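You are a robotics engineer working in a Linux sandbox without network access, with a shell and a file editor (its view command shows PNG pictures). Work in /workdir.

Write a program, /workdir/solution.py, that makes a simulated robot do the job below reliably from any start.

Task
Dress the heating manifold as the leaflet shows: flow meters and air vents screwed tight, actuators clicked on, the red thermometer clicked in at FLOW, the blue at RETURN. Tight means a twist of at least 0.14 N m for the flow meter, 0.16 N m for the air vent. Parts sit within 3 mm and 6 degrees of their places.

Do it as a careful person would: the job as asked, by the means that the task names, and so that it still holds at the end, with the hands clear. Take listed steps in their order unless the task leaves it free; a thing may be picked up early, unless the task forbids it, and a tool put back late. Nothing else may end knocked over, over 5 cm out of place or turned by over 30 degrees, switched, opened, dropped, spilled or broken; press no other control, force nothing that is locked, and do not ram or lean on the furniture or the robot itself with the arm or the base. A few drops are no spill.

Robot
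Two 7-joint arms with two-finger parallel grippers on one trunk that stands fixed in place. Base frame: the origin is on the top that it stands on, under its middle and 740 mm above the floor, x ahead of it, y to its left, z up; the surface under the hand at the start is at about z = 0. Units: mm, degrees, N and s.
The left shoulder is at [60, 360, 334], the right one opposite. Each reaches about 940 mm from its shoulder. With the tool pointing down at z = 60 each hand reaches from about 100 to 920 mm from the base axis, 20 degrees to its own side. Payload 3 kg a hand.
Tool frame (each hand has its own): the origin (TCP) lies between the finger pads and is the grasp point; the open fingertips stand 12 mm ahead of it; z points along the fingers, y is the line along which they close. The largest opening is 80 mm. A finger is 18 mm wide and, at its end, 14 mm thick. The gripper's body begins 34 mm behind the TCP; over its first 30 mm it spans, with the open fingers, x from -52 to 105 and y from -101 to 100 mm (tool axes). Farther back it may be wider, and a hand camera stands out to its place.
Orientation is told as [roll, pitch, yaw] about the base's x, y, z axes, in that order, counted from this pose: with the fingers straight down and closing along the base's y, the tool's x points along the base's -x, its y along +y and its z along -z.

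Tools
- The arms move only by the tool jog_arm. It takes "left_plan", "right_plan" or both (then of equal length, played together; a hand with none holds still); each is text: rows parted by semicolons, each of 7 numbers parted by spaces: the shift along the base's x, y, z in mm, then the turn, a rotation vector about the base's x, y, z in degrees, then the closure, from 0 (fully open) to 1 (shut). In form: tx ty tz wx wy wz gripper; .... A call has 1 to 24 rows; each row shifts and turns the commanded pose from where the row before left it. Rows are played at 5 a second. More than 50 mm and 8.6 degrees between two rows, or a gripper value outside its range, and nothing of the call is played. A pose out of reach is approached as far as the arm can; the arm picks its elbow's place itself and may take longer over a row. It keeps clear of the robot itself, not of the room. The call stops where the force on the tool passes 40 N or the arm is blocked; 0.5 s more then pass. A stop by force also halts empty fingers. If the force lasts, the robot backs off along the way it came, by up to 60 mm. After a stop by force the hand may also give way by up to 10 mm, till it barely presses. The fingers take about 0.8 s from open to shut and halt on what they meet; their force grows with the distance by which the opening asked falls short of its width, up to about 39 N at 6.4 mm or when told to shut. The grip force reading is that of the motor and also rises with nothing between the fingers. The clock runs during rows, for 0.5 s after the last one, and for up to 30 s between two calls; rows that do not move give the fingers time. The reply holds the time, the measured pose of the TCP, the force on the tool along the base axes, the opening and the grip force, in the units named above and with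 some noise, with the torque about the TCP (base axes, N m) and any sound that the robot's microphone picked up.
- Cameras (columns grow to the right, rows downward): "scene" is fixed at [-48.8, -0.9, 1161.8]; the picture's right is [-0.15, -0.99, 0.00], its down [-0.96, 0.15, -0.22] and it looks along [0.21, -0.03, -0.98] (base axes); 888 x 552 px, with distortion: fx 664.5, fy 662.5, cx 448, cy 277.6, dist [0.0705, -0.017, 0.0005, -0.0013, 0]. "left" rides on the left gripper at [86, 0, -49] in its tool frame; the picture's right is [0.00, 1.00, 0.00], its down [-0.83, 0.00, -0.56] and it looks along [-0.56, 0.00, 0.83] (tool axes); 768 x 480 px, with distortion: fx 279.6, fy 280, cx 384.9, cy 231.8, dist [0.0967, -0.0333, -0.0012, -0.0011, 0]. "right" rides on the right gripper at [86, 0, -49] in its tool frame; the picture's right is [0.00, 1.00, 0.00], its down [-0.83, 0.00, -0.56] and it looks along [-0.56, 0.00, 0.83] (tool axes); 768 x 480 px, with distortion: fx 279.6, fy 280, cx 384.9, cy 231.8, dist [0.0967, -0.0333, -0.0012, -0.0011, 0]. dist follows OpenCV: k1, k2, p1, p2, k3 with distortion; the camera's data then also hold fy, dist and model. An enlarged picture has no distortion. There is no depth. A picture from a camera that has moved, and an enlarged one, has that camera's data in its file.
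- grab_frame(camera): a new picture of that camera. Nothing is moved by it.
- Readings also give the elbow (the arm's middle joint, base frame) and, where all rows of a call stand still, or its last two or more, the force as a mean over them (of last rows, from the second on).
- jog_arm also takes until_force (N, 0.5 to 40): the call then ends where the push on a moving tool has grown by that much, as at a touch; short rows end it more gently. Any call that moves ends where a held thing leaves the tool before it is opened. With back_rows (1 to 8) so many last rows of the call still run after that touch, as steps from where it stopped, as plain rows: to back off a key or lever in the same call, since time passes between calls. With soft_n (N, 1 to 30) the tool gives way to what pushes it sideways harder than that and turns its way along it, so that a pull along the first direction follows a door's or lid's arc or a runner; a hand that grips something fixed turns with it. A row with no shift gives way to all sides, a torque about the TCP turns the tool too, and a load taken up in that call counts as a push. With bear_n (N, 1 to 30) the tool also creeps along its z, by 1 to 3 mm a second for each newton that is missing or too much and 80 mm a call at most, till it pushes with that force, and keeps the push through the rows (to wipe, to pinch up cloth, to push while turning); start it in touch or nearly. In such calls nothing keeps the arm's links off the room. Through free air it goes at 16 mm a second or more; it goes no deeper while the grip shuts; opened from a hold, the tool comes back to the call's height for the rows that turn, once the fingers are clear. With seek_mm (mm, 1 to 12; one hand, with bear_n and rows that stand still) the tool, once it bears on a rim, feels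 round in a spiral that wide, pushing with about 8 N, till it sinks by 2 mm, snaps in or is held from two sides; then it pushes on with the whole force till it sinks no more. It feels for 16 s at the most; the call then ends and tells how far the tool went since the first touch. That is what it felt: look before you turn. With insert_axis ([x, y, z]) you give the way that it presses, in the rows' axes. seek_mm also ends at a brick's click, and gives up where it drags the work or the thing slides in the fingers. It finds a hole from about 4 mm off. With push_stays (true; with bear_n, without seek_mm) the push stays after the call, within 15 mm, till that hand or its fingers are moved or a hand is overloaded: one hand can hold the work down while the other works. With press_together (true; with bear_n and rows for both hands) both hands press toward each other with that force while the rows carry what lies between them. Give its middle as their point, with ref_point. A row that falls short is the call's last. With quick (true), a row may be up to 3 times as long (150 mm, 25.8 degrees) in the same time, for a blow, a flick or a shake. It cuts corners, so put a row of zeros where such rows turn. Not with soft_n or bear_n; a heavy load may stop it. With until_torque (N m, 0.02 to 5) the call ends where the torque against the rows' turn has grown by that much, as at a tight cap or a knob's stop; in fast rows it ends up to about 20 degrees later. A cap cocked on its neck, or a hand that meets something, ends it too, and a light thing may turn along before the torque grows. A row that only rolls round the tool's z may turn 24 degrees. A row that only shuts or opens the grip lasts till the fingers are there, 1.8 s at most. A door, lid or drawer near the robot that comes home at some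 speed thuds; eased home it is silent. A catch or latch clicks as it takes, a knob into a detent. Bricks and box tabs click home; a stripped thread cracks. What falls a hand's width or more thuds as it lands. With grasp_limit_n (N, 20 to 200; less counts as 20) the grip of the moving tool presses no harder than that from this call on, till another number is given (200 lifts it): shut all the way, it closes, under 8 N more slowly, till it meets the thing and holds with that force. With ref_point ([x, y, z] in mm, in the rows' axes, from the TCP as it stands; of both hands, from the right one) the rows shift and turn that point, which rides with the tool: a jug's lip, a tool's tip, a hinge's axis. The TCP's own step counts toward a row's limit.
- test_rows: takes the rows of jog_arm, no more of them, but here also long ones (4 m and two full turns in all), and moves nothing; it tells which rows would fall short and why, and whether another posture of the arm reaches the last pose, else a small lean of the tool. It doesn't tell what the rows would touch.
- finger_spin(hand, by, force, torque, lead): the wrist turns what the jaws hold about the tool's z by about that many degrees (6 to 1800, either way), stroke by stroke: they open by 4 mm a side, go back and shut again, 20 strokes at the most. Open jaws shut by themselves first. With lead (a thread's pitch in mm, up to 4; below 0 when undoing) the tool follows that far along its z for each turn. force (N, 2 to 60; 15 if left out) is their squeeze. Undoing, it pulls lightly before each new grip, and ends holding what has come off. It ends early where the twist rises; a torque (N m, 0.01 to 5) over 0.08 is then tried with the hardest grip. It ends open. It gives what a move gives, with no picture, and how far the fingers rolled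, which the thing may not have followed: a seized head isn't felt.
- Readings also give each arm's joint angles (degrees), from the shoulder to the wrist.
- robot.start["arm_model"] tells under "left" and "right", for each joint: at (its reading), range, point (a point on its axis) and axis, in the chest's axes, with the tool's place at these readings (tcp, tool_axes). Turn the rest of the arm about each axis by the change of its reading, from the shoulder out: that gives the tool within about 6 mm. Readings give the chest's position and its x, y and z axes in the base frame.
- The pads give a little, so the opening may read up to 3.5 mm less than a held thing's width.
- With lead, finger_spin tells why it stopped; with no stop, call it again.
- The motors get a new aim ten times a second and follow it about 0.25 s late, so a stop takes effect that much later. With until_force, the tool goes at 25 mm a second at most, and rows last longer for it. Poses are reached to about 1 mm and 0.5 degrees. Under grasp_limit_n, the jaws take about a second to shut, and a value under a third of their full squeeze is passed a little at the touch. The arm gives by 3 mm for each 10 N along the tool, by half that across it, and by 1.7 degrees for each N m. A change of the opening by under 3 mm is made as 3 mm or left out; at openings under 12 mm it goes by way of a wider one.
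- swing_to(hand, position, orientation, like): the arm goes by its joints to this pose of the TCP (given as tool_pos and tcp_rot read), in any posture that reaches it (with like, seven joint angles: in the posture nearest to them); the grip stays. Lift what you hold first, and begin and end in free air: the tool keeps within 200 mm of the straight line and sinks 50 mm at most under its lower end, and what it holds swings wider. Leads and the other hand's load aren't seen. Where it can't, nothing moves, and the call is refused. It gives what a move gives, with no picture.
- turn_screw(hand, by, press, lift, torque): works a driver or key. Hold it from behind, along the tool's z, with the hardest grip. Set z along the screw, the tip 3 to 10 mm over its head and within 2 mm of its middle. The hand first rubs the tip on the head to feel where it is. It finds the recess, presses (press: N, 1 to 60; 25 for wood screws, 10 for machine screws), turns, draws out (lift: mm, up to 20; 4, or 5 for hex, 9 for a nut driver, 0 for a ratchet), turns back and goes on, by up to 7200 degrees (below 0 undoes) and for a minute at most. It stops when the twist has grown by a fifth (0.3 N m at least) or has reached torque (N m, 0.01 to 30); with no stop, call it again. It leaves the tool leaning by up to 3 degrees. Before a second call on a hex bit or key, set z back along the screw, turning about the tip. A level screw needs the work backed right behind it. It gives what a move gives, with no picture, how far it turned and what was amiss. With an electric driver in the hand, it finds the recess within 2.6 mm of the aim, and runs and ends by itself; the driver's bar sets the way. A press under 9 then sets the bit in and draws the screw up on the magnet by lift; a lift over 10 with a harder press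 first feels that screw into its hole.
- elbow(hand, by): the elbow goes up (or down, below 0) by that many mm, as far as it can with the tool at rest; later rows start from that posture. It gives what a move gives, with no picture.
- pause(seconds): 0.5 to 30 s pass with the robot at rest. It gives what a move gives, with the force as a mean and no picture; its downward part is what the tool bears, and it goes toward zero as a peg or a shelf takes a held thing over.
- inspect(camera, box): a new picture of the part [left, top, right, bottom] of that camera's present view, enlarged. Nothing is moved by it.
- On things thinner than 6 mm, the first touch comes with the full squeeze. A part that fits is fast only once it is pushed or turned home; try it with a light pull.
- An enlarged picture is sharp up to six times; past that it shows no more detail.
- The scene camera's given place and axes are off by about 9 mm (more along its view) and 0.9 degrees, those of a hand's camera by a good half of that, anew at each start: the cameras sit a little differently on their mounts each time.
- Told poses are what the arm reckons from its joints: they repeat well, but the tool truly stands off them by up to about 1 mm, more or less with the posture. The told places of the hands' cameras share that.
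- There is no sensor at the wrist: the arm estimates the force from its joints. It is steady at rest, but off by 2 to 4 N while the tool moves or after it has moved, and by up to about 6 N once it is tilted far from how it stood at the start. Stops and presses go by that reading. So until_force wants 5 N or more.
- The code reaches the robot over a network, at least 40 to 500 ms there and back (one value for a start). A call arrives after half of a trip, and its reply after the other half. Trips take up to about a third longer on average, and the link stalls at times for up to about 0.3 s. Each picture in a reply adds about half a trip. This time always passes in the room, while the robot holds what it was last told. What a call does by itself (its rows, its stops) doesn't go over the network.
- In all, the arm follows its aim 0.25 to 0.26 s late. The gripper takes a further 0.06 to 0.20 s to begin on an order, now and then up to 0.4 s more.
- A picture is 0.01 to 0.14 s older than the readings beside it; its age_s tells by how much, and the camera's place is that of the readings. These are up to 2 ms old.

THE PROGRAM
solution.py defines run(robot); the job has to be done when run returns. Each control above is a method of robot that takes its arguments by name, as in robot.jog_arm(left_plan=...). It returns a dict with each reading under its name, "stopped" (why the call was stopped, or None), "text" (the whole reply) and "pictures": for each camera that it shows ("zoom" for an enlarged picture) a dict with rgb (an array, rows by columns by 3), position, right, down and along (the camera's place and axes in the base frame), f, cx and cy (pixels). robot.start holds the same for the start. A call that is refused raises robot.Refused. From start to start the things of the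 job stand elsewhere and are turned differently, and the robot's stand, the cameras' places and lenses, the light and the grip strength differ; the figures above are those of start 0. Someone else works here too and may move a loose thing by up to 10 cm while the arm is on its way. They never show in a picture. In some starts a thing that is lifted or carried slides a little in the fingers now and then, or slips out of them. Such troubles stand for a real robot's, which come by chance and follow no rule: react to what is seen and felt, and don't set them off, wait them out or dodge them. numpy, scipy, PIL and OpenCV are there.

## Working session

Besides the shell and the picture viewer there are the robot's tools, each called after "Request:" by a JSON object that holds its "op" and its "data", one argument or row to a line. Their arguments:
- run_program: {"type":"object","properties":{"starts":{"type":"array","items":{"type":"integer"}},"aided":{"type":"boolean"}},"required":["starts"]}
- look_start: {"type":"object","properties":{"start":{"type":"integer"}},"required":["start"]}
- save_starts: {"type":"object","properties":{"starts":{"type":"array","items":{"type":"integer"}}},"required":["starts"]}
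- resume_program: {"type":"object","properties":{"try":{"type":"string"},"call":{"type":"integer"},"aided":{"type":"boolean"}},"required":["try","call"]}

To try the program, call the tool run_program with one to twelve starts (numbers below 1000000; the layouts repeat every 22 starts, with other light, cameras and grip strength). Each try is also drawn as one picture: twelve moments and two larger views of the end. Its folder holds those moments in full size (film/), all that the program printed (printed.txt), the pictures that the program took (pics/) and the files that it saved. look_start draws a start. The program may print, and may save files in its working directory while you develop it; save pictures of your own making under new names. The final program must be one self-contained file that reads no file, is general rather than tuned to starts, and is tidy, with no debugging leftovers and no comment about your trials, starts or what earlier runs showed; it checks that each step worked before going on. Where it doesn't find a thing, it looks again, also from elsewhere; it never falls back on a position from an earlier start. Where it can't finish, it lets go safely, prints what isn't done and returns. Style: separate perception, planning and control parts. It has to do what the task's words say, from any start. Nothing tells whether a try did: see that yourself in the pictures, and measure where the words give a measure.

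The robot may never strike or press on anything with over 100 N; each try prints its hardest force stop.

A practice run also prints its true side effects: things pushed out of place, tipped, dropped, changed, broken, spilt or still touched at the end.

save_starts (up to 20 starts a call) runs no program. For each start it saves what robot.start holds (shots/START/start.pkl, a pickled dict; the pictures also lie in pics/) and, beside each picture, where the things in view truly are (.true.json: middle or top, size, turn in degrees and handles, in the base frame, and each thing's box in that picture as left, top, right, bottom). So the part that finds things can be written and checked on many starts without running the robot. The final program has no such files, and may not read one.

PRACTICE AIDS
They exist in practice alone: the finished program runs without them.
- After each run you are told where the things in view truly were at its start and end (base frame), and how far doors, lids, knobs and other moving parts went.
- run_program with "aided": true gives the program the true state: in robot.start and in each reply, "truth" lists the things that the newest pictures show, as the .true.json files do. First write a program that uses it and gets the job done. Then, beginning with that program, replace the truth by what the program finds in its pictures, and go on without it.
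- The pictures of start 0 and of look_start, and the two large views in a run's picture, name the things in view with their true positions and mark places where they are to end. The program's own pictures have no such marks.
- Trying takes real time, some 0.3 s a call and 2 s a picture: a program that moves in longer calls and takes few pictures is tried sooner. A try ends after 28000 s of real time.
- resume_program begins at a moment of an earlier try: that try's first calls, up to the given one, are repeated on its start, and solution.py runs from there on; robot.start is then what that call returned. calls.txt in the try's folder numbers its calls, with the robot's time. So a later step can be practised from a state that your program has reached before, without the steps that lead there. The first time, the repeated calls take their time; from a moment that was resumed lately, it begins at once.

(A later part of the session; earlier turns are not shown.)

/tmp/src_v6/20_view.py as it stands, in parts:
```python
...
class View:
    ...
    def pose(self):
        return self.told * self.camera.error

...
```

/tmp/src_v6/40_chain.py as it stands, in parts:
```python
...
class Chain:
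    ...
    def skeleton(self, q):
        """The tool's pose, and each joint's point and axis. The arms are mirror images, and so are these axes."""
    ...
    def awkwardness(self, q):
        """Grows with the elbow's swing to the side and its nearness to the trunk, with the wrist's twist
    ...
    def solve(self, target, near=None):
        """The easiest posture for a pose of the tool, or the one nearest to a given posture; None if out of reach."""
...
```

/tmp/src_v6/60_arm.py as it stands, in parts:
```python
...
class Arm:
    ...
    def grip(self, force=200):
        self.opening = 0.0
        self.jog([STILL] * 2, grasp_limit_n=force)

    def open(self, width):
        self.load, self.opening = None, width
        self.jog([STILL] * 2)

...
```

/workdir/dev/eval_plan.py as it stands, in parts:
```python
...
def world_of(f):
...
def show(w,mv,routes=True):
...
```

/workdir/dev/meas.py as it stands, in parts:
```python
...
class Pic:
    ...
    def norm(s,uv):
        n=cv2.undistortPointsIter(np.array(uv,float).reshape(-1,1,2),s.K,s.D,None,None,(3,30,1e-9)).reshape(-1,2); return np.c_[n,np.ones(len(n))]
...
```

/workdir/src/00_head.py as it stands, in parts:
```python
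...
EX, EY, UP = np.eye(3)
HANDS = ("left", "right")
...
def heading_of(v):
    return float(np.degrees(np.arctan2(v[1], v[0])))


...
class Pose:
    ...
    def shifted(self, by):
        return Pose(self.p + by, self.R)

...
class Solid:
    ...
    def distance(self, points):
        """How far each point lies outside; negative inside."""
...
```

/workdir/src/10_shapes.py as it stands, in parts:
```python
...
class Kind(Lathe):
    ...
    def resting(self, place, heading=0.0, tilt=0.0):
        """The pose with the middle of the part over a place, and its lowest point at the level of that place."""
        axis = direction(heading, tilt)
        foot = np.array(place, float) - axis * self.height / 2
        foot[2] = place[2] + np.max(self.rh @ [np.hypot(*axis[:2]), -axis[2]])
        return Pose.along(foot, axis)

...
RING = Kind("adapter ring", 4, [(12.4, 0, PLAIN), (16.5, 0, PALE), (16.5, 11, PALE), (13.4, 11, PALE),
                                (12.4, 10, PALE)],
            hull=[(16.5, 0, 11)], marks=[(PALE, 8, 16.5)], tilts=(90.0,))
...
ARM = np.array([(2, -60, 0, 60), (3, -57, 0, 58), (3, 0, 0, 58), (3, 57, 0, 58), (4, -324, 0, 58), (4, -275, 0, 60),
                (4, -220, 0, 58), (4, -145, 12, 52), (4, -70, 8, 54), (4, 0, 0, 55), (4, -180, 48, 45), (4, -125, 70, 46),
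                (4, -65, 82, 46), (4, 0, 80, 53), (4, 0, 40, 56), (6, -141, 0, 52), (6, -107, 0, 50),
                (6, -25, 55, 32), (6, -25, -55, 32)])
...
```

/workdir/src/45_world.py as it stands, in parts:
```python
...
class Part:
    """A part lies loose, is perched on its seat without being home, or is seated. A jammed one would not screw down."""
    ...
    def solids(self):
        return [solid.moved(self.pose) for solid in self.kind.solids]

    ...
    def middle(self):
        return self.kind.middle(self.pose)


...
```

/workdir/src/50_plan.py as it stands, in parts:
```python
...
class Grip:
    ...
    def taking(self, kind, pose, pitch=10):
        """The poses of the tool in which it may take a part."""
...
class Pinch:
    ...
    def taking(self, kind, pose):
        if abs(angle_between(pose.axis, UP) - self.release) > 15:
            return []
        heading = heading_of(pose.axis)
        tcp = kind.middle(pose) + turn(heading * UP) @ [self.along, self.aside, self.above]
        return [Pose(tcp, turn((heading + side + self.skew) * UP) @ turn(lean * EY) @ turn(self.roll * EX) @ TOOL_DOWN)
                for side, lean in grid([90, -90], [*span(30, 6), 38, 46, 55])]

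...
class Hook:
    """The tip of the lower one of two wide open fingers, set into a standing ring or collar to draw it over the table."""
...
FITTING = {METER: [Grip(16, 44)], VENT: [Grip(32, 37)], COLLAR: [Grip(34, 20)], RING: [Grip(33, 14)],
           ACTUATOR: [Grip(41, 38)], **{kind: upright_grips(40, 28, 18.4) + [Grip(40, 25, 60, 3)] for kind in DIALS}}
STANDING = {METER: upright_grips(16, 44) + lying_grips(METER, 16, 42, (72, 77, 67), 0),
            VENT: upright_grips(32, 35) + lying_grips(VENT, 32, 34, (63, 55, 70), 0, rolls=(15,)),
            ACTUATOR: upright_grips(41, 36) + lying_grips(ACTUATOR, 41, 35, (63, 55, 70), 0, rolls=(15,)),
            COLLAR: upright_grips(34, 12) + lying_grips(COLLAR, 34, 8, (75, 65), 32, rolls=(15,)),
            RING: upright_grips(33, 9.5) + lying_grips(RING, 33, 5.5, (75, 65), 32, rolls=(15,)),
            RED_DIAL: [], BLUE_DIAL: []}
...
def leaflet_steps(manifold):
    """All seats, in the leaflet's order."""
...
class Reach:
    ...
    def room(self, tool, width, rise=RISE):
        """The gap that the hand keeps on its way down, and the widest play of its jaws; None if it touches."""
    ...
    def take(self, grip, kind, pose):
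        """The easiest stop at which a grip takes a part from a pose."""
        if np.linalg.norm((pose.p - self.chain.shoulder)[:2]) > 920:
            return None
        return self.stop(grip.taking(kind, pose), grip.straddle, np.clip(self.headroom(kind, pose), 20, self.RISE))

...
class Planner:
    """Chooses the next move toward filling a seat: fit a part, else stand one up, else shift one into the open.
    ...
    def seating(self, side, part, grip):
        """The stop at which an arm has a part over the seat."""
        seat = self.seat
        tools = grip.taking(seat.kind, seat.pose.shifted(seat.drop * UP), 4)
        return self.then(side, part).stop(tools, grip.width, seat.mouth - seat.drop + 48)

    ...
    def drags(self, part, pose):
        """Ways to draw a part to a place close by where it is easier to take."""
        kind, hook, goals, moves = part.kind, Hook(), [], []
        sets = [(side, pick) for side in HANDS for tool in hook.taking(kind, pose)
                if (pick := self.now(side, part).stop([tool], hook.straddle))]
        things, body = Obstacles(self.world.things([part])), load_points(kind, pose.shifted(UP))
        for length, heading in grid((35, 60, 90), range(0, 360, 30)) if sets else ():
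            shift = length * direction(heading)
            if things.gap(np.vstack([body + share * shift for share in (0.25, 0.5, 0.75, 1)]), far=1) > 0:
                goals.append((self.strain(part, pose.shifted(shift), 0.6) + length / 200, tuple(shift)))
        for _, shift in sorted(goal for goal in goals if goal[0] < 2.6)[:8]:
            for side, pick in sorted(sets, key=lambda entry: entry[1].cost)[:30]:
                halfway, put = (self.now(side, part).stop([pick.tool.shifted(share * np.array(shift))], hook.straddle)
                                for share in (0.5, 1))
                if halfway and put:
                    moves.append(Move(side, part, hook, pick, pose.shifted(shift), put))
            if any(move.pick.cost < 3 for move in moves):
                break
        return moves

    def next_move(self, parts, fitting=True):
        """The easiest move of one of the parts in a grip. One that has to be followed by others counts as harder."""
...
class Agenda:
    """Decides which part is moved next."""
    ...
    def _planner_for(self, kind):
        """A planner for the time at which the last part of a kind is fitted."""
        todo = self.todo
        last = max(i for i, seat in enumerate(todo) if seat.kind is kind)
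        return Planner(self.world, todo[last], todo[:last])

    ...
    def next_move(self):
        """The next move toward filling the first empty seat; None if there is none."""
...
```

```bash
cd /workdir && export OMP_NUM_THREADS=1 OPENBLAS_NUM_THREADS=1 && cat > /tmp/q.py <<'E'
exec(open('/workdir/dev/eval_plan.py').read().split("if __name__")[0])
def near(r,q):
    tool, points, axes = r.chain.skeleton(q); joint, axes, radii = ARM[:, 0], np.vstack([axes, tool.R[:, 1]]), ARM[:, 3]
    balls = points[joint] + ARM[:, 1:2] * axes[joint] + ARM[:, 2:3] * axes[joint + 1]
    D=np.array([s.distance(balls)-radii for s in r.for_arm.solids]); i,j=np.unravel_index(D.argmin(),D.shape); s=r.for_arm.solids[i]
    return round(D.min()),int(i) if i<24 else int(i-len(D)),int(j)
def why(r,t):
    if not r.room(t,78): return 'room'
    low=r.chain.solve(t); high=None if low is None else r.chain.solve(t.shifted(65*UP),low)
    if high is None: return 'ik'
    if np.abs(high-low).max()>35: return 'jump'
    return min(near(r,q) for q in (low,high)),round(float(max(r.chain.awkwardness(q) for q in (low,high))),1)
for n,xy in [(4,[180,-340])]:
    w=world_of(f'/workdir/dev/worlds/{n}.pkl'); A=Agenda(w); part=min(w.parts,key=lambda p:np.linalg.norm(p.middle[:2]-xy))
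    pl=A._planner_for(RING); hook=Hook()
    for side in HANDS:
        r=pl.now(side,part); T=[t for t in hook.taking(RING,part.pose) if r.room(t,78)]
        for t in T:
            if why(r,t)!='ik': print(side,t.p.round(),t.axis,why(r,t),[why(r,t.shifted([*s,0])) for s in ((52,-30),(78,-45),(90,0),(0,-60),(30,-52))])
E
python3 /tmp/q.py
```

```text
left [ 199. -383.   23.] [-0.67 -0.34 -0.66] ((-4, -37, 17), 0.4) ['room', 'room', 'room', ((31, 13, 17), 1.0), 'room']
left [ 214. -372.   24.] [-0.35 -0.47 -0.81] ((19, -3, 13), 0.5) ['room', 'room', 'room', 'room', 'room']
left [ 199. -301.   34.] [-0.39  0.43 -0.81] ((13, -3, 13), 0.5) ['room', 'room', 'room', 'room', 'room']
left [ 195. -296.   24.] [-0.46  0.24 -0.86] ((19, -3, 13), 0.2) ['room', 'room', 'room', 'room', 'room']
left [ 194. -296.   27.] [-0.3   0.21 -0.93] ((-2, -3, 13), 0.3) ['room', 'room', 'room', 'room', 'room']
left [ 193. -298.   34.] [-0.44  0.37 -0.81] ((15, -3, 13), 0.3) ['room', 'room', 'room', 'room', 'room']
left [ 197. -376.   42.] [-0.39 -0.56 -0.73] ((15, -3, 13), 0.6) ['room', 'room', 'room', 'room', 'room']
left [ 195. -384.   24.] [-0.46 -0.24 -0.86] ((11, -3, 13), 0.4) ['room', 'room', 'room', 'room', 'room']
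left [ 199. -380.   34.] [-0.39 -0.43 -0.81] ((8, -3, 13), 0.5) ['room', 'room', 'room', 'room', 'room']
left [ 201. -382.   24.] [-0.42 -0.3  -0.86] ((12, -3, 13), 0.4) ['room', 'room', 'room', 'room', 'room']
right [ 199. -383.   23.] [-0.67 -0.34 -0.66] jump ['room', 'room', 'room', 'jump', 'room']
right [ 194. -296.   27.] [-0.3   0.21 -0.93] ((48, -37, 18), 2.1) ['room', 'room', 'room', 'room', 'room']
```

```bash
cd /workdir && export OMP_NUM_THREADS=1 OPENBLAS_NUM_THREADS=1 && sed -i 's/if goal\[0\] < 2.6)/if goal[0] < 2.1)/' src/50_plan.py && timeout 560 python3 dev/eval_plan.py 1 4 18 5 13 11
```

```text
(no output)
```

```bash
cd /workdir && export OMP_NUM_THREADS=1 OPENBLAS_NUM_THREADS=1 && cat > dev/steps.py <<'E'
# steps.py LAYOUT [N]: the plan, move by move
exec(open('/workdir/dev/eval_plan.py').read().split("if __name__")[0])
w=world_of(f'/workdir/dev/worlds/{sys.argv[1]}.pkl'); A=Agenda(w)
for i in range(int(sys.argv[2]) if len(sys.argv)>2 else 45):
    if not A.todo: break
    t=time.time(); mv=A.next_move(); t1=time.time()
    if not mv: print('none',t1-t); break
    print(sys.argv[1],mv.part.middle.round(),'->',mv.goal.p.round(),show(w,mv),round(t1-t),round(time.time()-t1),flush=True)
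E
(timeout 150 python3 dev/steps.py 1 6 > /tmp/a.txt &  timeout 150 python3 dev/steps.py 4 6 > /tmp/b.txt; wait); cat /tmp/a.txt /tmp/b.txt; ps aux | grep eval_plan | head
```

```text
1 [ 139. -133.    8.] -> [380. 300.   0.]  Rc^15(1.6,0.1) 6 1
1 [ 121. -250.    6.] -> [ 104. -220.    0.]  Rr^DRAG[-17.  30.](4.5,3.7) 11 0
1 [ 217. -391.   26.] -> [580. 250.   0.]  Ra^-15(3.3,0.1) 6 0
1 [ 104. -220.    6.] -> [ 104. -185.    0.]  Rr^DRAG[ 0. 35.](3.1,3.2) 44 0
1 [ 104. -185.    6.] -> [  69. -185.    0.]  Rr^DRAG[-35.   0.](3.0,2.7) 51 0
1 [294.  89.  28.] -> [325. -65.  66.]  Lm 0 0
4 [ 230. -421.    6.] -> [480. 250.   0.]  Lr^25 12 0
4 [ 180. -340.    6.] -> [ 197. -371.    0.]  Lr^DRAG[ 18. -30.](3.7,3.3) 9 0
4 [ 197. -371.    6.] -> [430. 100.   0.]  Rr^55 2 0
4 [497.  76.  28.] -> [374. -65.  66.]  Rm 0 0
4 [360. 109.  28.] -> [ 374. -115.   66.]  Lm 0 0
4 [135. 119.  11.] -> [480. 400.   0.]  Lm^67 0 0
agent    17645  0.0  0.0   4320  2604 ?        S    02:55   0:00 grep eval_plan
```

```bash
cd /workdir && export OMP_NUM_THREADS=1 OPENBLAS_NUM_THREADS=1 && cat > /tmp/q.py <<'E'
exec(open('/workdir/dev/eval_plan.py').read().split("if __name__")[0])
w=world_of('/workdir/dev/worlds/1.pkl'); A=Agenda(w); near=lambda xy:min(w.parts,key=lambda p:np.linalg.norm(p.middle[:2]-xy))
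w.parts.remove(near([139,-133])); part=near([121,-250]); print([(p.kind.name,p.middle.round().tolist()) for p in w.parts if np.linalg.norm(p.middle-part.middle)<230])
for xy in ([104,-220],[104,-185],[69,-185],[76,-172],[43,-205]):
    part.pose=RING.resting([*xy,0]); pl=A._planner_for(RING); print(xy)
    for nm,R in (('then',pl.then),('now',pl.now)):
        print('  ',nm,[(sd[0],g.tilt,g.height,round(s.cost+g.cost,1)) for g in FITTING[RING]+STANDING[RING][:9] for sd in HANDS if (s:=R(sd,part).take(g,RING,part.pose))])
    t=time.time(); m=pl.next_move([part],fitting=False); print('   next',m and (m.side,m.grip.tilt,m.goal.p),round(time.time()-t))
E
python3 /tmp/q.py
```

```text
[('adapter ring', [121.0, -250.0, 6.0]), ('adapter ring', [82.0, -137.0, 6.0]), ('actuator', [217.0, -391.0, 26.0])]
[104, -220]
   then [('r', -15, 9.5, np.float64(3.6)), ('l', -25, 9.5, np.float64(1.8)), ('r', 35, 9.5, np.float64(5.1))]
   now [('r', -15, 9.5, np.float64(3.6)), ('l', -25, 9.5, np.float64(1.7)), ('r', 35, 9.5, np.float64(5.1))]
   next None 14
[104, -185]
   then [('r', 15, 9.5, np.float64(3.7)), ('r', -15, 9.5, np.float64(4.3)), ('l', 25, 9.5, np.float64(2.9)), ('r', 25, 9.5, np.float64(4.0)), ('l', -25, 9.5, np.float64(1.7)), ('r', -25, 9.5, np.float64(4.0))]
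   now [('r', 15, 9.5, np.float64(3.7)), ('r', -15, 9.5, np.float64(4.3)), ('l', 25, 9.5, np.float64(2.5)), ('r', 25, 9.5, np.float64(4.0)), ('l', -25, 9.5, np.float64(1.6)), ('r', -25, 9.5, np.float64(4.0)), ('l', 35, 9.5, np.float64(2.3))]
   next None 19
[69, -185]
   then [('r', 15, 9.5, np.float64(2.7)), ('r', -15, 9.5, np.float64(2.4)), ('l', -25, 9.5, np.float64(2.0)), ('r', 45, 9.5, np.float64(2.3)), ('r', 55, 16.3, np.float64(1.6)), ('r', 55, 14.3, np.float64(2.9))]
   now [('r', 15, 9.5, np.float64(2.7)), ('r', -15, 9.5, np.float64(2.4)), ('l', -25, 9.5, np.float64(2.0)), ('l', 35, 9.5, np.float64(2.5)), ('r', 45, 9.5, np.float64(2.3)), ('r', 55, 16.3, np.float64(1.6)), ('r', 55, 14.3, np.float64(2.6))]
   next None 17
[76, -172]
   then [('r', 15, 9.5, np.float64(3.7)), ('r', -15, 9.5, np.float64(3.4)), ('r', 25, 9.5, np.float64(3.2)), ('l', -25, 9.5, np.float64(2.0)), ('r', -25, 9.5, np.float64(3.2)), ('r', 35, 9.5, np.float64(1.8))]
   now [('r', 15, 9.5, np.float64(3.7)), ('r', -15, 9.5, np.float64(3.4)), ('r', 25, 9.5, np.float64(3.2)), ('l', -25, 9.5, np.float64(2.0)), ('r', -25, 9.5, np.float64(3.2)), ('r', 35, 9.5, np.float64(1.8))]
   next None 14
[43, -205]
   then [('r', -15, 9.5, np.float64(3.0)), ('l', 35, 9.5, np.float64(2.8)), ('r', 35, 9.5, np.float64(3.6)), ('r', 45, 9.5, np.float64(2.3)), ('r', 55, 16.3, np.float64(1.1)), ('r', 55, 14.3, np.float64(2.0))]
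   now [('r', -15, 9.5, np.float64(3.0)), ('l', 35, 9.5, np.float64(2.8)), ('r', 35, 9.5, np.float64(3.6)), ('r', 45, 9.5, np.float64(2.3)), ('r', 55, 16.3, np.float64(1.1)), ('r', 55, 14.3, np.float64(2.0))]
   next None 15
```

```bash
cd /workdir && export OMP_NUM_THREADS=1 OPENBLAS_NUM_THREADS=1 && cat > /tmp/q.py <<'E'
exec(open('/workdir/dev/eval_plan.py').read().split("if __name__")[0])
def go(n):
    w=world_of(f'/workdir/dev/worlds/{n}.pkl'); w.parts=[]; S=leaflet_steps(w.manifold); o=f'{n:2d} {w.manifold.pose.p[:2].round()} '
    for i,s in enumerate(S):
        pl=Planner(w,s,S[:i]); part=Part(s.kind,s.pose)
        c=[min([st.cost for g in FITTING[s.kind] if (st:=pl.seating(sd,part,g))] or [9]) for sd in HANDS]
        if min(c)>1.0: o+=f' {s.name}: {c[0]:.1f}/{c[1]:.1f};'
    return o
with Pool(2) as p: print(*p.map(go,range(22)),sep='\n')
E
python3 /tmp/q.py; SRC=/tmp/src_v5 python3 /tmp/q.py
```

```text
 0 [285. -15.] 
 1 [235. -65.]  air vent at RETURN: 1.3/9.0; adapter ring 3: 1.0/9.0; adapter ring 4: 2.6/9.0;
 2 [285. -65.] 
 3 [285. 135.] 
 4 [284. -65.] 
 5 [285. -14.] 
 6 [285. -65.] 
 7 [286. -65.] 
 8 [286.  35.] 
 9 [285. -65.] 
10 [285. 135.] 
11 [285. 134.] 
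12 [285. -65.] 
13 [286. -64.] 
14 [284. -64.] 
15 [285.  34.] 
16 [285.  35.] 
17 [285. -66.] 
18 [285.  35.] 
19 [285.  34.] 
20 [285. -66.] 
21 [285. -64.] 
 0 [285. -15.] 
 1 [235. -65.]  adapter ring 4: 1.1/9.0;
 2 [285. -65.] 
 3 [285. 135.] 
 4 [284. -65.] 
 5 [285. -14.] 
 6 [285. -65.] 
 7 [286. -65.] 
 8 [286.  35.] 
 9 [285. -65.] 
10 [285. 135.] 
11 [285. 134.] 
12 [285. -65.] 
13 [286. -64.] 
14 [284. -64.] 
15 [285.  34.] 
16 [285.  35.] 
17 [285. -66.] 
18 [285.  35.] 
19 [285.  34.] 
20 [285. -66.] 
21 [285. -64.] 
```

```bash
cd /workdir && export OMP_NUM_THREADS=1 OPENBLAS_NUM_THREADS=1 && cat > /tmp/q.py <<'E'
exec(open('/workdir/dev/eval_plan.py').read().split("if __name__")[0])
def near(r,q):
    tool, points, axes = r.chain.skeleton(q); joint, axes, radii = ARM[:, 0], np.vstack([axes, tool.R[:, 1]]), ARM[:, 3]
    balls = points[joint] + ARM[:, 1:2] * axes[joint] + ARM[:, 2:3] * axes[joint + 1]
    D=np.array([s.distance(balls)-radii for s in r.for_arm.solids]); i,j=np.unravel_index(D.argmin(),D.shape); s=r.for_arm.solids[i]
    return round(D.min()),s.pose.p.round().tolist(),int(j)
w=world_of('/workdir/dev/worlds/1.pkl'); w.parts=[]; S=leaflet_steps(w.manifold); s=S[15]; pl=Planner(w,s,S[:15]); part=Part(s.kind,s.pose); g=FITTING[RING][0]
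for sd in HANDS:
  r=pl.then(sd,part); rise=s.mouth+48
  for t in g.taking(RING,s.pose,4):
    if room:=r.room(t,33,rise):
        low=r.chain.solve(t); high=None if low is None else r.chain.solve(t.shifted(rise*UP),low)
        print(sd,round(heading_of(t.R[:,0])),np.round(room,1),None if high is None else (low.round(),near(r,low),near(r,high),round(float(r.chain.awkwardness(low)),1)))
E
python3 /tmp/q.py; grep -h "MOVE adapter ring 4" -A14 runs/*start45/log.txt runs/*start23/log.txt 2>/dev/null | cut -c1-170 | tail -15
```

```text
left -152 [2.1 2. ] (array([ 73.,  31.,  -0., 116.,   0.,  33., 101.]), (48, [60.0, -360.0, 334.0], 13), (43, [60.0, -360.0, 334.0], 13), 0.1)
left -148 [2.9 5. ] (array([ 74.,  31.,  -1., 116.,   1.,  33., 105.]), (47, [60.0, -360.0, 334.0], 13), (43, [60.0, -360.0, 334.0], 13), 0.2)
left -144 [4.5 8. ] (array([ 74.,  31.,  -1., 116.,   1.,  33., 109.]), (47, [60.0, -360.0, 334.0], 13), (43, [60.0, -360.0, 334.0], 13), 0.5)
left -140 [4.1 8. ] (array([ 74.,  31.,  -1., 116.,   1.,  33., 113.]), (47, [60.0, -360.0, 334.0], 13), (43, [60.0, -360.0, 334.0], 13), 0.8)
left -136 [3.4 8. ] (array([ 76.,  31.,  -3., 116.,   3.,  33., 115.]), (44, [60.0, -360.0, 334.0], 13), (39, [60.0, -360.0, 334.0], 13), 1.3)
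left -132 [4.5 8. ] (array([  12.,   66.,   69.,  110.,  -72.,   64., -199.]), (64, [235.0, -280.0, 116.0], 18), (89, [60.0, -360.0, 334.0], 16), 2.0)
left -128 [ 5.8 14. ] (array([  14.,   61.,   65.,  111.,  -68.,   59., -196.]), (65, [325.0, -215.0, 106.0], 18), (89, [60.0, -360.0, 334.0], 16), 1.7)
left -124 [ 5.6 14. ] (array([  17.,   55.,   60.,  111.,  -62.,   54., -194.]), (63, [325.0, -215.0, 106.0], 18), (89, [60.0, -360.0, 334.0], 16), 1.5)
left -120 [4.5 8. ] (array([  22.,   50.,   55.,  112.,  -55.,   49., -193.]), (61, [325.0, -215.0, 106.0], 18), (86, [60.0, -360.0, 334.0], 17), 1.4)
left -116 [3.6 8. ] (array([  26.,   45.,   49.,  113.,  -48.,   45., -193.]), (60, [325.0, -215.0, 106.0], 18), (83, [60.0, -360.0, 334.0], 17), 1.2)
left -112 [3.8 8. ] (array([  32.,   41.,   43.,  113.,  -42.,   42., -192.]), (59, [325.0, -215.0, 106.0], 18), (80, [60.0, -360.0, 334.0], 17), 1.0)
left -44 [1.4 2. ] (array([  73.,   31.,    0.,  116.,   -0.,   33., -151.]), (48, [60.0, -360.0, 334.0], 13), (44, [60.0, -360.0, 334.0], 13), 0.0)
left -40 [ 6.6 14. ] (array([  73.,   31.,    0.,  116.,   -0.,   33., -147.]), (48, [60.0, -360.0, 334.0], 13), (44, [60.0, -360.0, 334.0], 13), 0.0)
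left -36 [4.5 8. ] (array([  73.,   31.,    0.,  116.,   -0.,   33., -143.]), (48, [60.0, -360.0, 334.0], 13), (44, [60.0, -360.0, 334.0], 13), 0.0)
left -32 [2.9 5. ] (array([  73.,   31.,    0.,  116.,   -0.,   33., -139.]), (48, [60.0, -360.0, 334.0], 13), (44, [60.0, -360.0, 334.0], 13), 0.0)
left -28 [2.1 2. ] (array([  73.,   31.,    0.,  116.,   -0.,   33., -135.]), (48, [60.0, -360.0, 334.0], 13), (44, [60.0, -360.0, 334.0], 13), 0.0)
left 44 [3.4 8. ] (array([ 73.,  31.,   0., 116.,  -0.,  33., -63.]), (48, [60.0, -360.0, 334.0], 13), (44, [60.0, -360.0, 334.0], 13), 0.0)
left 48 [4.5 8. ] (array([ 73.,  31.,   0., 116.,  -0.,  33., -59.]), (48, [60.0, -360.0, 334.0], 13), (44, [60.0, -360.0, 334.0], 13), 0.0)
left 52 [ 5.8 14. ] (array([ 73.,  31.,   0., 116.,  -0.,  33., -55.]), (48, [60.0, -360.0, 334.0], 13), (44, [60.0, -360.0, 334.0], 13), 0.0)
left 56 [ 5.6 14. ] (array([ 73.,  31.,   0., 116.,  -0.,  33., -51.]), (48, [60.0, -360.0, 334.0], 13), (44, [60.0, -360.0, 334.0], 13), 0.0)
left 60 [4.5 8. ] (array([ 73.,  31.,   0., 116.,  -0.,  33., -47.]), (48, [60.0, -360.0, 334.0], 13), (44, [60.0, -360.0, 334.0], 13), 0.0)
left 64 [3.6 8. ] (array([ 73.,  31.,   0., 116.,  -0.,  33., -43.]), (48, [60.0, -360.0, 334.0], 13), (44, [60.0, -360.0, 334.0], 13), 0.0)
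left 68 [3.8 8. ] (array([ 73.,  31.,   0., 116.,  -0.,  33., -39.]), (48, [60.0, -360.0, 334.0], 13), (44, [60.0, -360.0, 334.0], 13), 0.0)
left 136 [1.4 2. ] (array([ 73.,  31.,   0., 116.,  -0.,  33.,  29.]), (48, [60.0, -360.0, 334.0], 13), (44, [60.0, -360.0, 334.0], 13), 0.0)
left 140 [ 6.6 14. ] (array([ 73.,  31.,   0., 116.,  -0.,  33.,  33.]), (48, [60.0, -360.0, 334.0], 13), (44, [60.0, -360.0, 334.0], 13), 0.0)
left 144 [4.5 8. ] (array([ 73.,  31.,   0., 116.,  -0.,  33.,  37.]), (48, [60.0, -360.0, 334.0], 13), (44, [60.0, -360.0, 334.0], 13), 0.0)
left 148 [2.9 5. ] (array([ 73.,  31.,   0., 116.,  -0.,  33.,  41.]), (48, [60.0, -360.0, 334.0], 13), (44, [60.0, -360.0, 334.0], 13), 0.0)
left 152 [2.1 2. ] (array([ 73.,  31.,   0., 116.,  -0.,  33.,  45.]), (48, [60.0, -360.0, 334.0], 13), (44, [60.0, -360.0, 334.0], 13), 0.0)
right -152 [2.1 2. ] (array([  -6.,   12.,   57.,  159.,  144.,  -18., -123.]), (57, [235.0, -280.0, 116.0], 18), (112, [60.0, -360.0, 235.0], 15), 1.8)
right -148 [2.9 5. ] (array([  -6.,   12.,   57.,  159.,  144.,  -18., -127.]), (58, [235.0, -280.0, 116.0], 18), (112, [60.0, -360.0, 235.0], 15), 1.8)
right -144 [4.5 8. ] (array([  -6.,   12.,   57.,  159.,  144.,  -18., -131.]), (59, [235.0, -280.0, 116.0], 18), (112, [60.0, -360.0, 235.0], 15), 1.8)
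right -140 [4.1 8. ] (array([  -6.,   12.,   57.,  159.,  144.,  -18., -135.]), (61, [235.0, -280.0, 116.0], 18), (112, [60.0, -360.0, 235.0], 15), 1.8)
right -136 [3.4 8. ] (array([  -6.,   12.,   57.,  159.,  144.,  -18., -139.]), (62, [235.0, -280.0, 116.0], 18), (112, [60.0, -360.0, 235.0], 15), 1.8)
right -132 [4.5 8. ] (array([  -6.,   12.,   57.,  159.,  144.,  -18., -143.]), (64, [235.0, -280.0, 116.0], 18), (112, [60.0, -360.0, 235.0], 15), 1.8)
right -128 [ 5.8 14. ] (array([  -6.,   12.,   57.,  159.,  144.,  -18., -147.]), (65, [325.0, -215.0, 106.0], 18), (112, [60.0, -360.0, 235.0], 15), 1.8)
right -124 [ 5.6 14. ] (array([  -6.,   12.,   57.,  159.,  144.,  -18., -151.]), (63, [325.0, -215.0, 106.0], 18), (112, [60.0, -360.0, 235.0], 15), 1.8)
right -120 [4.5 8. ] (array([  -6.,   12.,   57.,  159.,  144.,  -18., -155.]), (61, [325.0, -215.0, 106.0], 18), (112, [60.0, -360.0, 235.0], 15), 1.8)
right -116 [3.6 8. ] (array([  -6.,   12.,   57.,  159.,  144.,  -18., -159.]), (60, [325.0, -215.0, 106.0], 18), (112, [60.0, -360.0, 235.0], 15), 1.8)
right -112 [3.8 8. ] (array([  -6.,   12.,   57.,  159.,  144.,  -18., -163.]), (58, [325.0, -215.0, 106.0], 18), (111, [60.0, -360.0, 235.0], 17), 1.8)
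right -44 [1.4 2. ] (array([  85.,   12.,  -57.,  159., -144.,  -18.,   38.]), (62, [235.0, -280.0, 116.0], 17), (77, [60.0, -360.0, 235.0], 17), 1.8)
right -40 [ 6.6 14. ] (array([  85.,   12.,  -57.,  159., -144.,  -18.,   34.]), (61, [235.0, -280.0, 116.0], 17), (78, [60.0, -360.0, 235.0], 17), 1.8)
right -36 [4.5 8. ] (array([  85.,   12.,  -57.,  159., -144.,  -18.,   30.]), (59, [235.0, -280.0, 116.0], 17), (79, [60.0, -360.0, 235.0], 17), 1.8)
right -32 [2.9 5. ] (array([  85.,   12.,  -57.,  159., -144.,  -18.,   26.]), (58, [235.0, -280.0, 116.0], 17), (80, [60.0, -360.0, 235.0], 17), 1.8)
right -28 [2.1 2. ] (array([  85.,   12.,  -57.,  159., -144.,  -18.,   22.]), (57, [235.0, -280.0, 116.0], 17), (82, [60.0, -360.0, 235.0], 17), 1.8)
right 44 [3.4 8. ] (array([ -6.,  12.,  57., 159., 144., -18.,  41.]), (62, [235.0, -280.0, 116.0], 17), (112, [60.0, -360.0, 235.0], 15), 1.8)
right 48 [4.5 8. ] (array([ -6.,  12.,  57., 159., 144., -18.,  37.]), (64, [235.0, -280.0, 116.0], 17), (112, [60.0, -360.0, 235.0], 15), 1.8)
right 52 [ 5.8 14. ] (array([  85.,   12.,  -57.,  159., -144.,  -18.,  -58.]), (65, [325.0, -215.0, 106.0], 17), (112, [60.0, -360.0, 235.0], 15), 1.8)
right 56 [ 5.6 14. ] (array([ -6.,  12.,  57., 159., 144., -18.,  29.]), (63, [325.0, -215.0, 106.0], 17), (112, [60.0, -360.0, 235.0], 15), 1.8)
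right 60 [4.5 8. ] (array([ -6.,  12.,  57., 159., 144., -18.,  25.]), (61, [325.0, -215.0, 106.0], 17), (112, [60.0, -360.0, 235.0], 15), 1.8)
right 64 [3.6 8. ] (array([  85.,   12.,  -57.,  159., -144.,  -18.,  -70.]), (60, [325.0, -215.0, 106.0], 17), (112, [60.0, -360.0, 235.0], 15), 1.8)
right 68 [3.8 8. ] (array([ -6.,  12.,  57., 159., 144., -18.,  17.]), (59, [325.0, -215.0, 106.0], 17), (111, [60.0, -360.0, 235.0], 18), 1.8)
right 136 [1.4 2. ] (array([  85.,   12.,  -57.,  159., -144.,  -18., -142.]), (62, [235.0, -280.0, 116.0], 18), (77, [60.0, -360.0, 235.0], 18), 1.8)
right 140 [ 6.6 14. ] (array([ -6.,  12.,  57., 159., 144., -18., -55.]), (61, [235.0, -280.0, 116.0], 18), (78, [60.0, -360.0, 235.0], 18), 1.8)
right 144 [4.5 8. ] (array([ -6.,  12.,  57., 159., 144., -18., -59.]), (59, [235.0, -280.0, 116.0], 18), (79, [60.0, -360.0, 235.0], 18), 1.8)
right 148 [2.9 5. ] (array([  85.,   12.,  -57.,  159., -144.,  -18., -154.]), (58, [235.0, -280.0, 116.0], 18), (80, [60.0, -360.0, 235.0], 18), 1.8)
right 152 [2.1 2. ] (array([ -6.,  12.,  57., 159., 144., -18., -67.]), (57, [235.0, -280.0, 116.0], 18), (82, [60.0, -360.0, 235.0], 18), 1.8)
[842] MOVE adapter ring 4 left h14 t0 s0 r0 [380.2 199.6   5.5] tilt 0 -> [ 235.1 -215.    72. ] cost 0.1 1.1 cpu 152
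[843]   swing_to r  t=1873 [377.6 204.2 199.7] F [0.1 1.1 0.3] w 47.6 q7 -40.2 T 0.11 
[844]   swing_to r  t=1876 [518.5 114.7 414.4] F [-0.5  0.2  0.4] w 47.6 q7 -54.0 T 0.24 
[845]   swing_to r  t=1877 [569.1 -55.7 634.9] F [0.3 1.5 0.1] w 47.6 q7 -67.8 T 0.01 
[846]   swing_to r  t=1879 [ 489.7 -244.7  830.7] F [-0.3  0.3  0.4] w 47.6 q7 -81.9 T 0.08 
[847]   swing_to r  t=1880 [ 384.2 -330.9  915.7] F [-0.6  0.6  0.4] w 47.6 q7 -89.8 T 0.03 
[848]   jog_arm l  t=1881 [385.2 388.6 915.2] F [-0.2  0.8 -1.8] w 46.8 q7 -89.1 T -0.28 
[849]   swing_to l  t=1883 [591.8 279.5 561.3] F [ 0.4  1.5 -0.7] w 46.8 q7 -40.9 T -0.17 
[850]   swing_to l  t=1885 [489.8 192.1 189.1] F [-1.3 -0.2  0.2] w 46.8 q7 6.8 T 0.1 
[851]   swing_to l  t=1887 [379.3 199.6  79.2] F [-1.6  0.1  0.7] w 46.8 q7 28.0 T 0.08 
[852]   jog_arm l  t=1888 [380.4 199.6  78.9] F [-1.5 -0.5  1.1] w 46.8 q7 27.8 T 0.06 
[853]   locate_resting adapter ring d=[ 1.4 -0.9  0. ] ang=0.0 s=0.69
[854]   jog_arm l  t=1890 [381.5 199.1  71.1] F [-1.2 -0.8  0.9] w 46.8 q7 28.3 T 0.07 
[855] * jog_arm l {'until_force': 14} t=1893 [381.5 199.1  14.4] F [-1.2  0.   0.5] w 46.8 q7 26.9 T 0.1 
[856] * jog_arm l {'grasp_limit_n': 200} t=1894 [381.5 199.1  14.4] F [-1.3  0.1  0.5] w 31.8 q7 26.9 T 0.11 
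```

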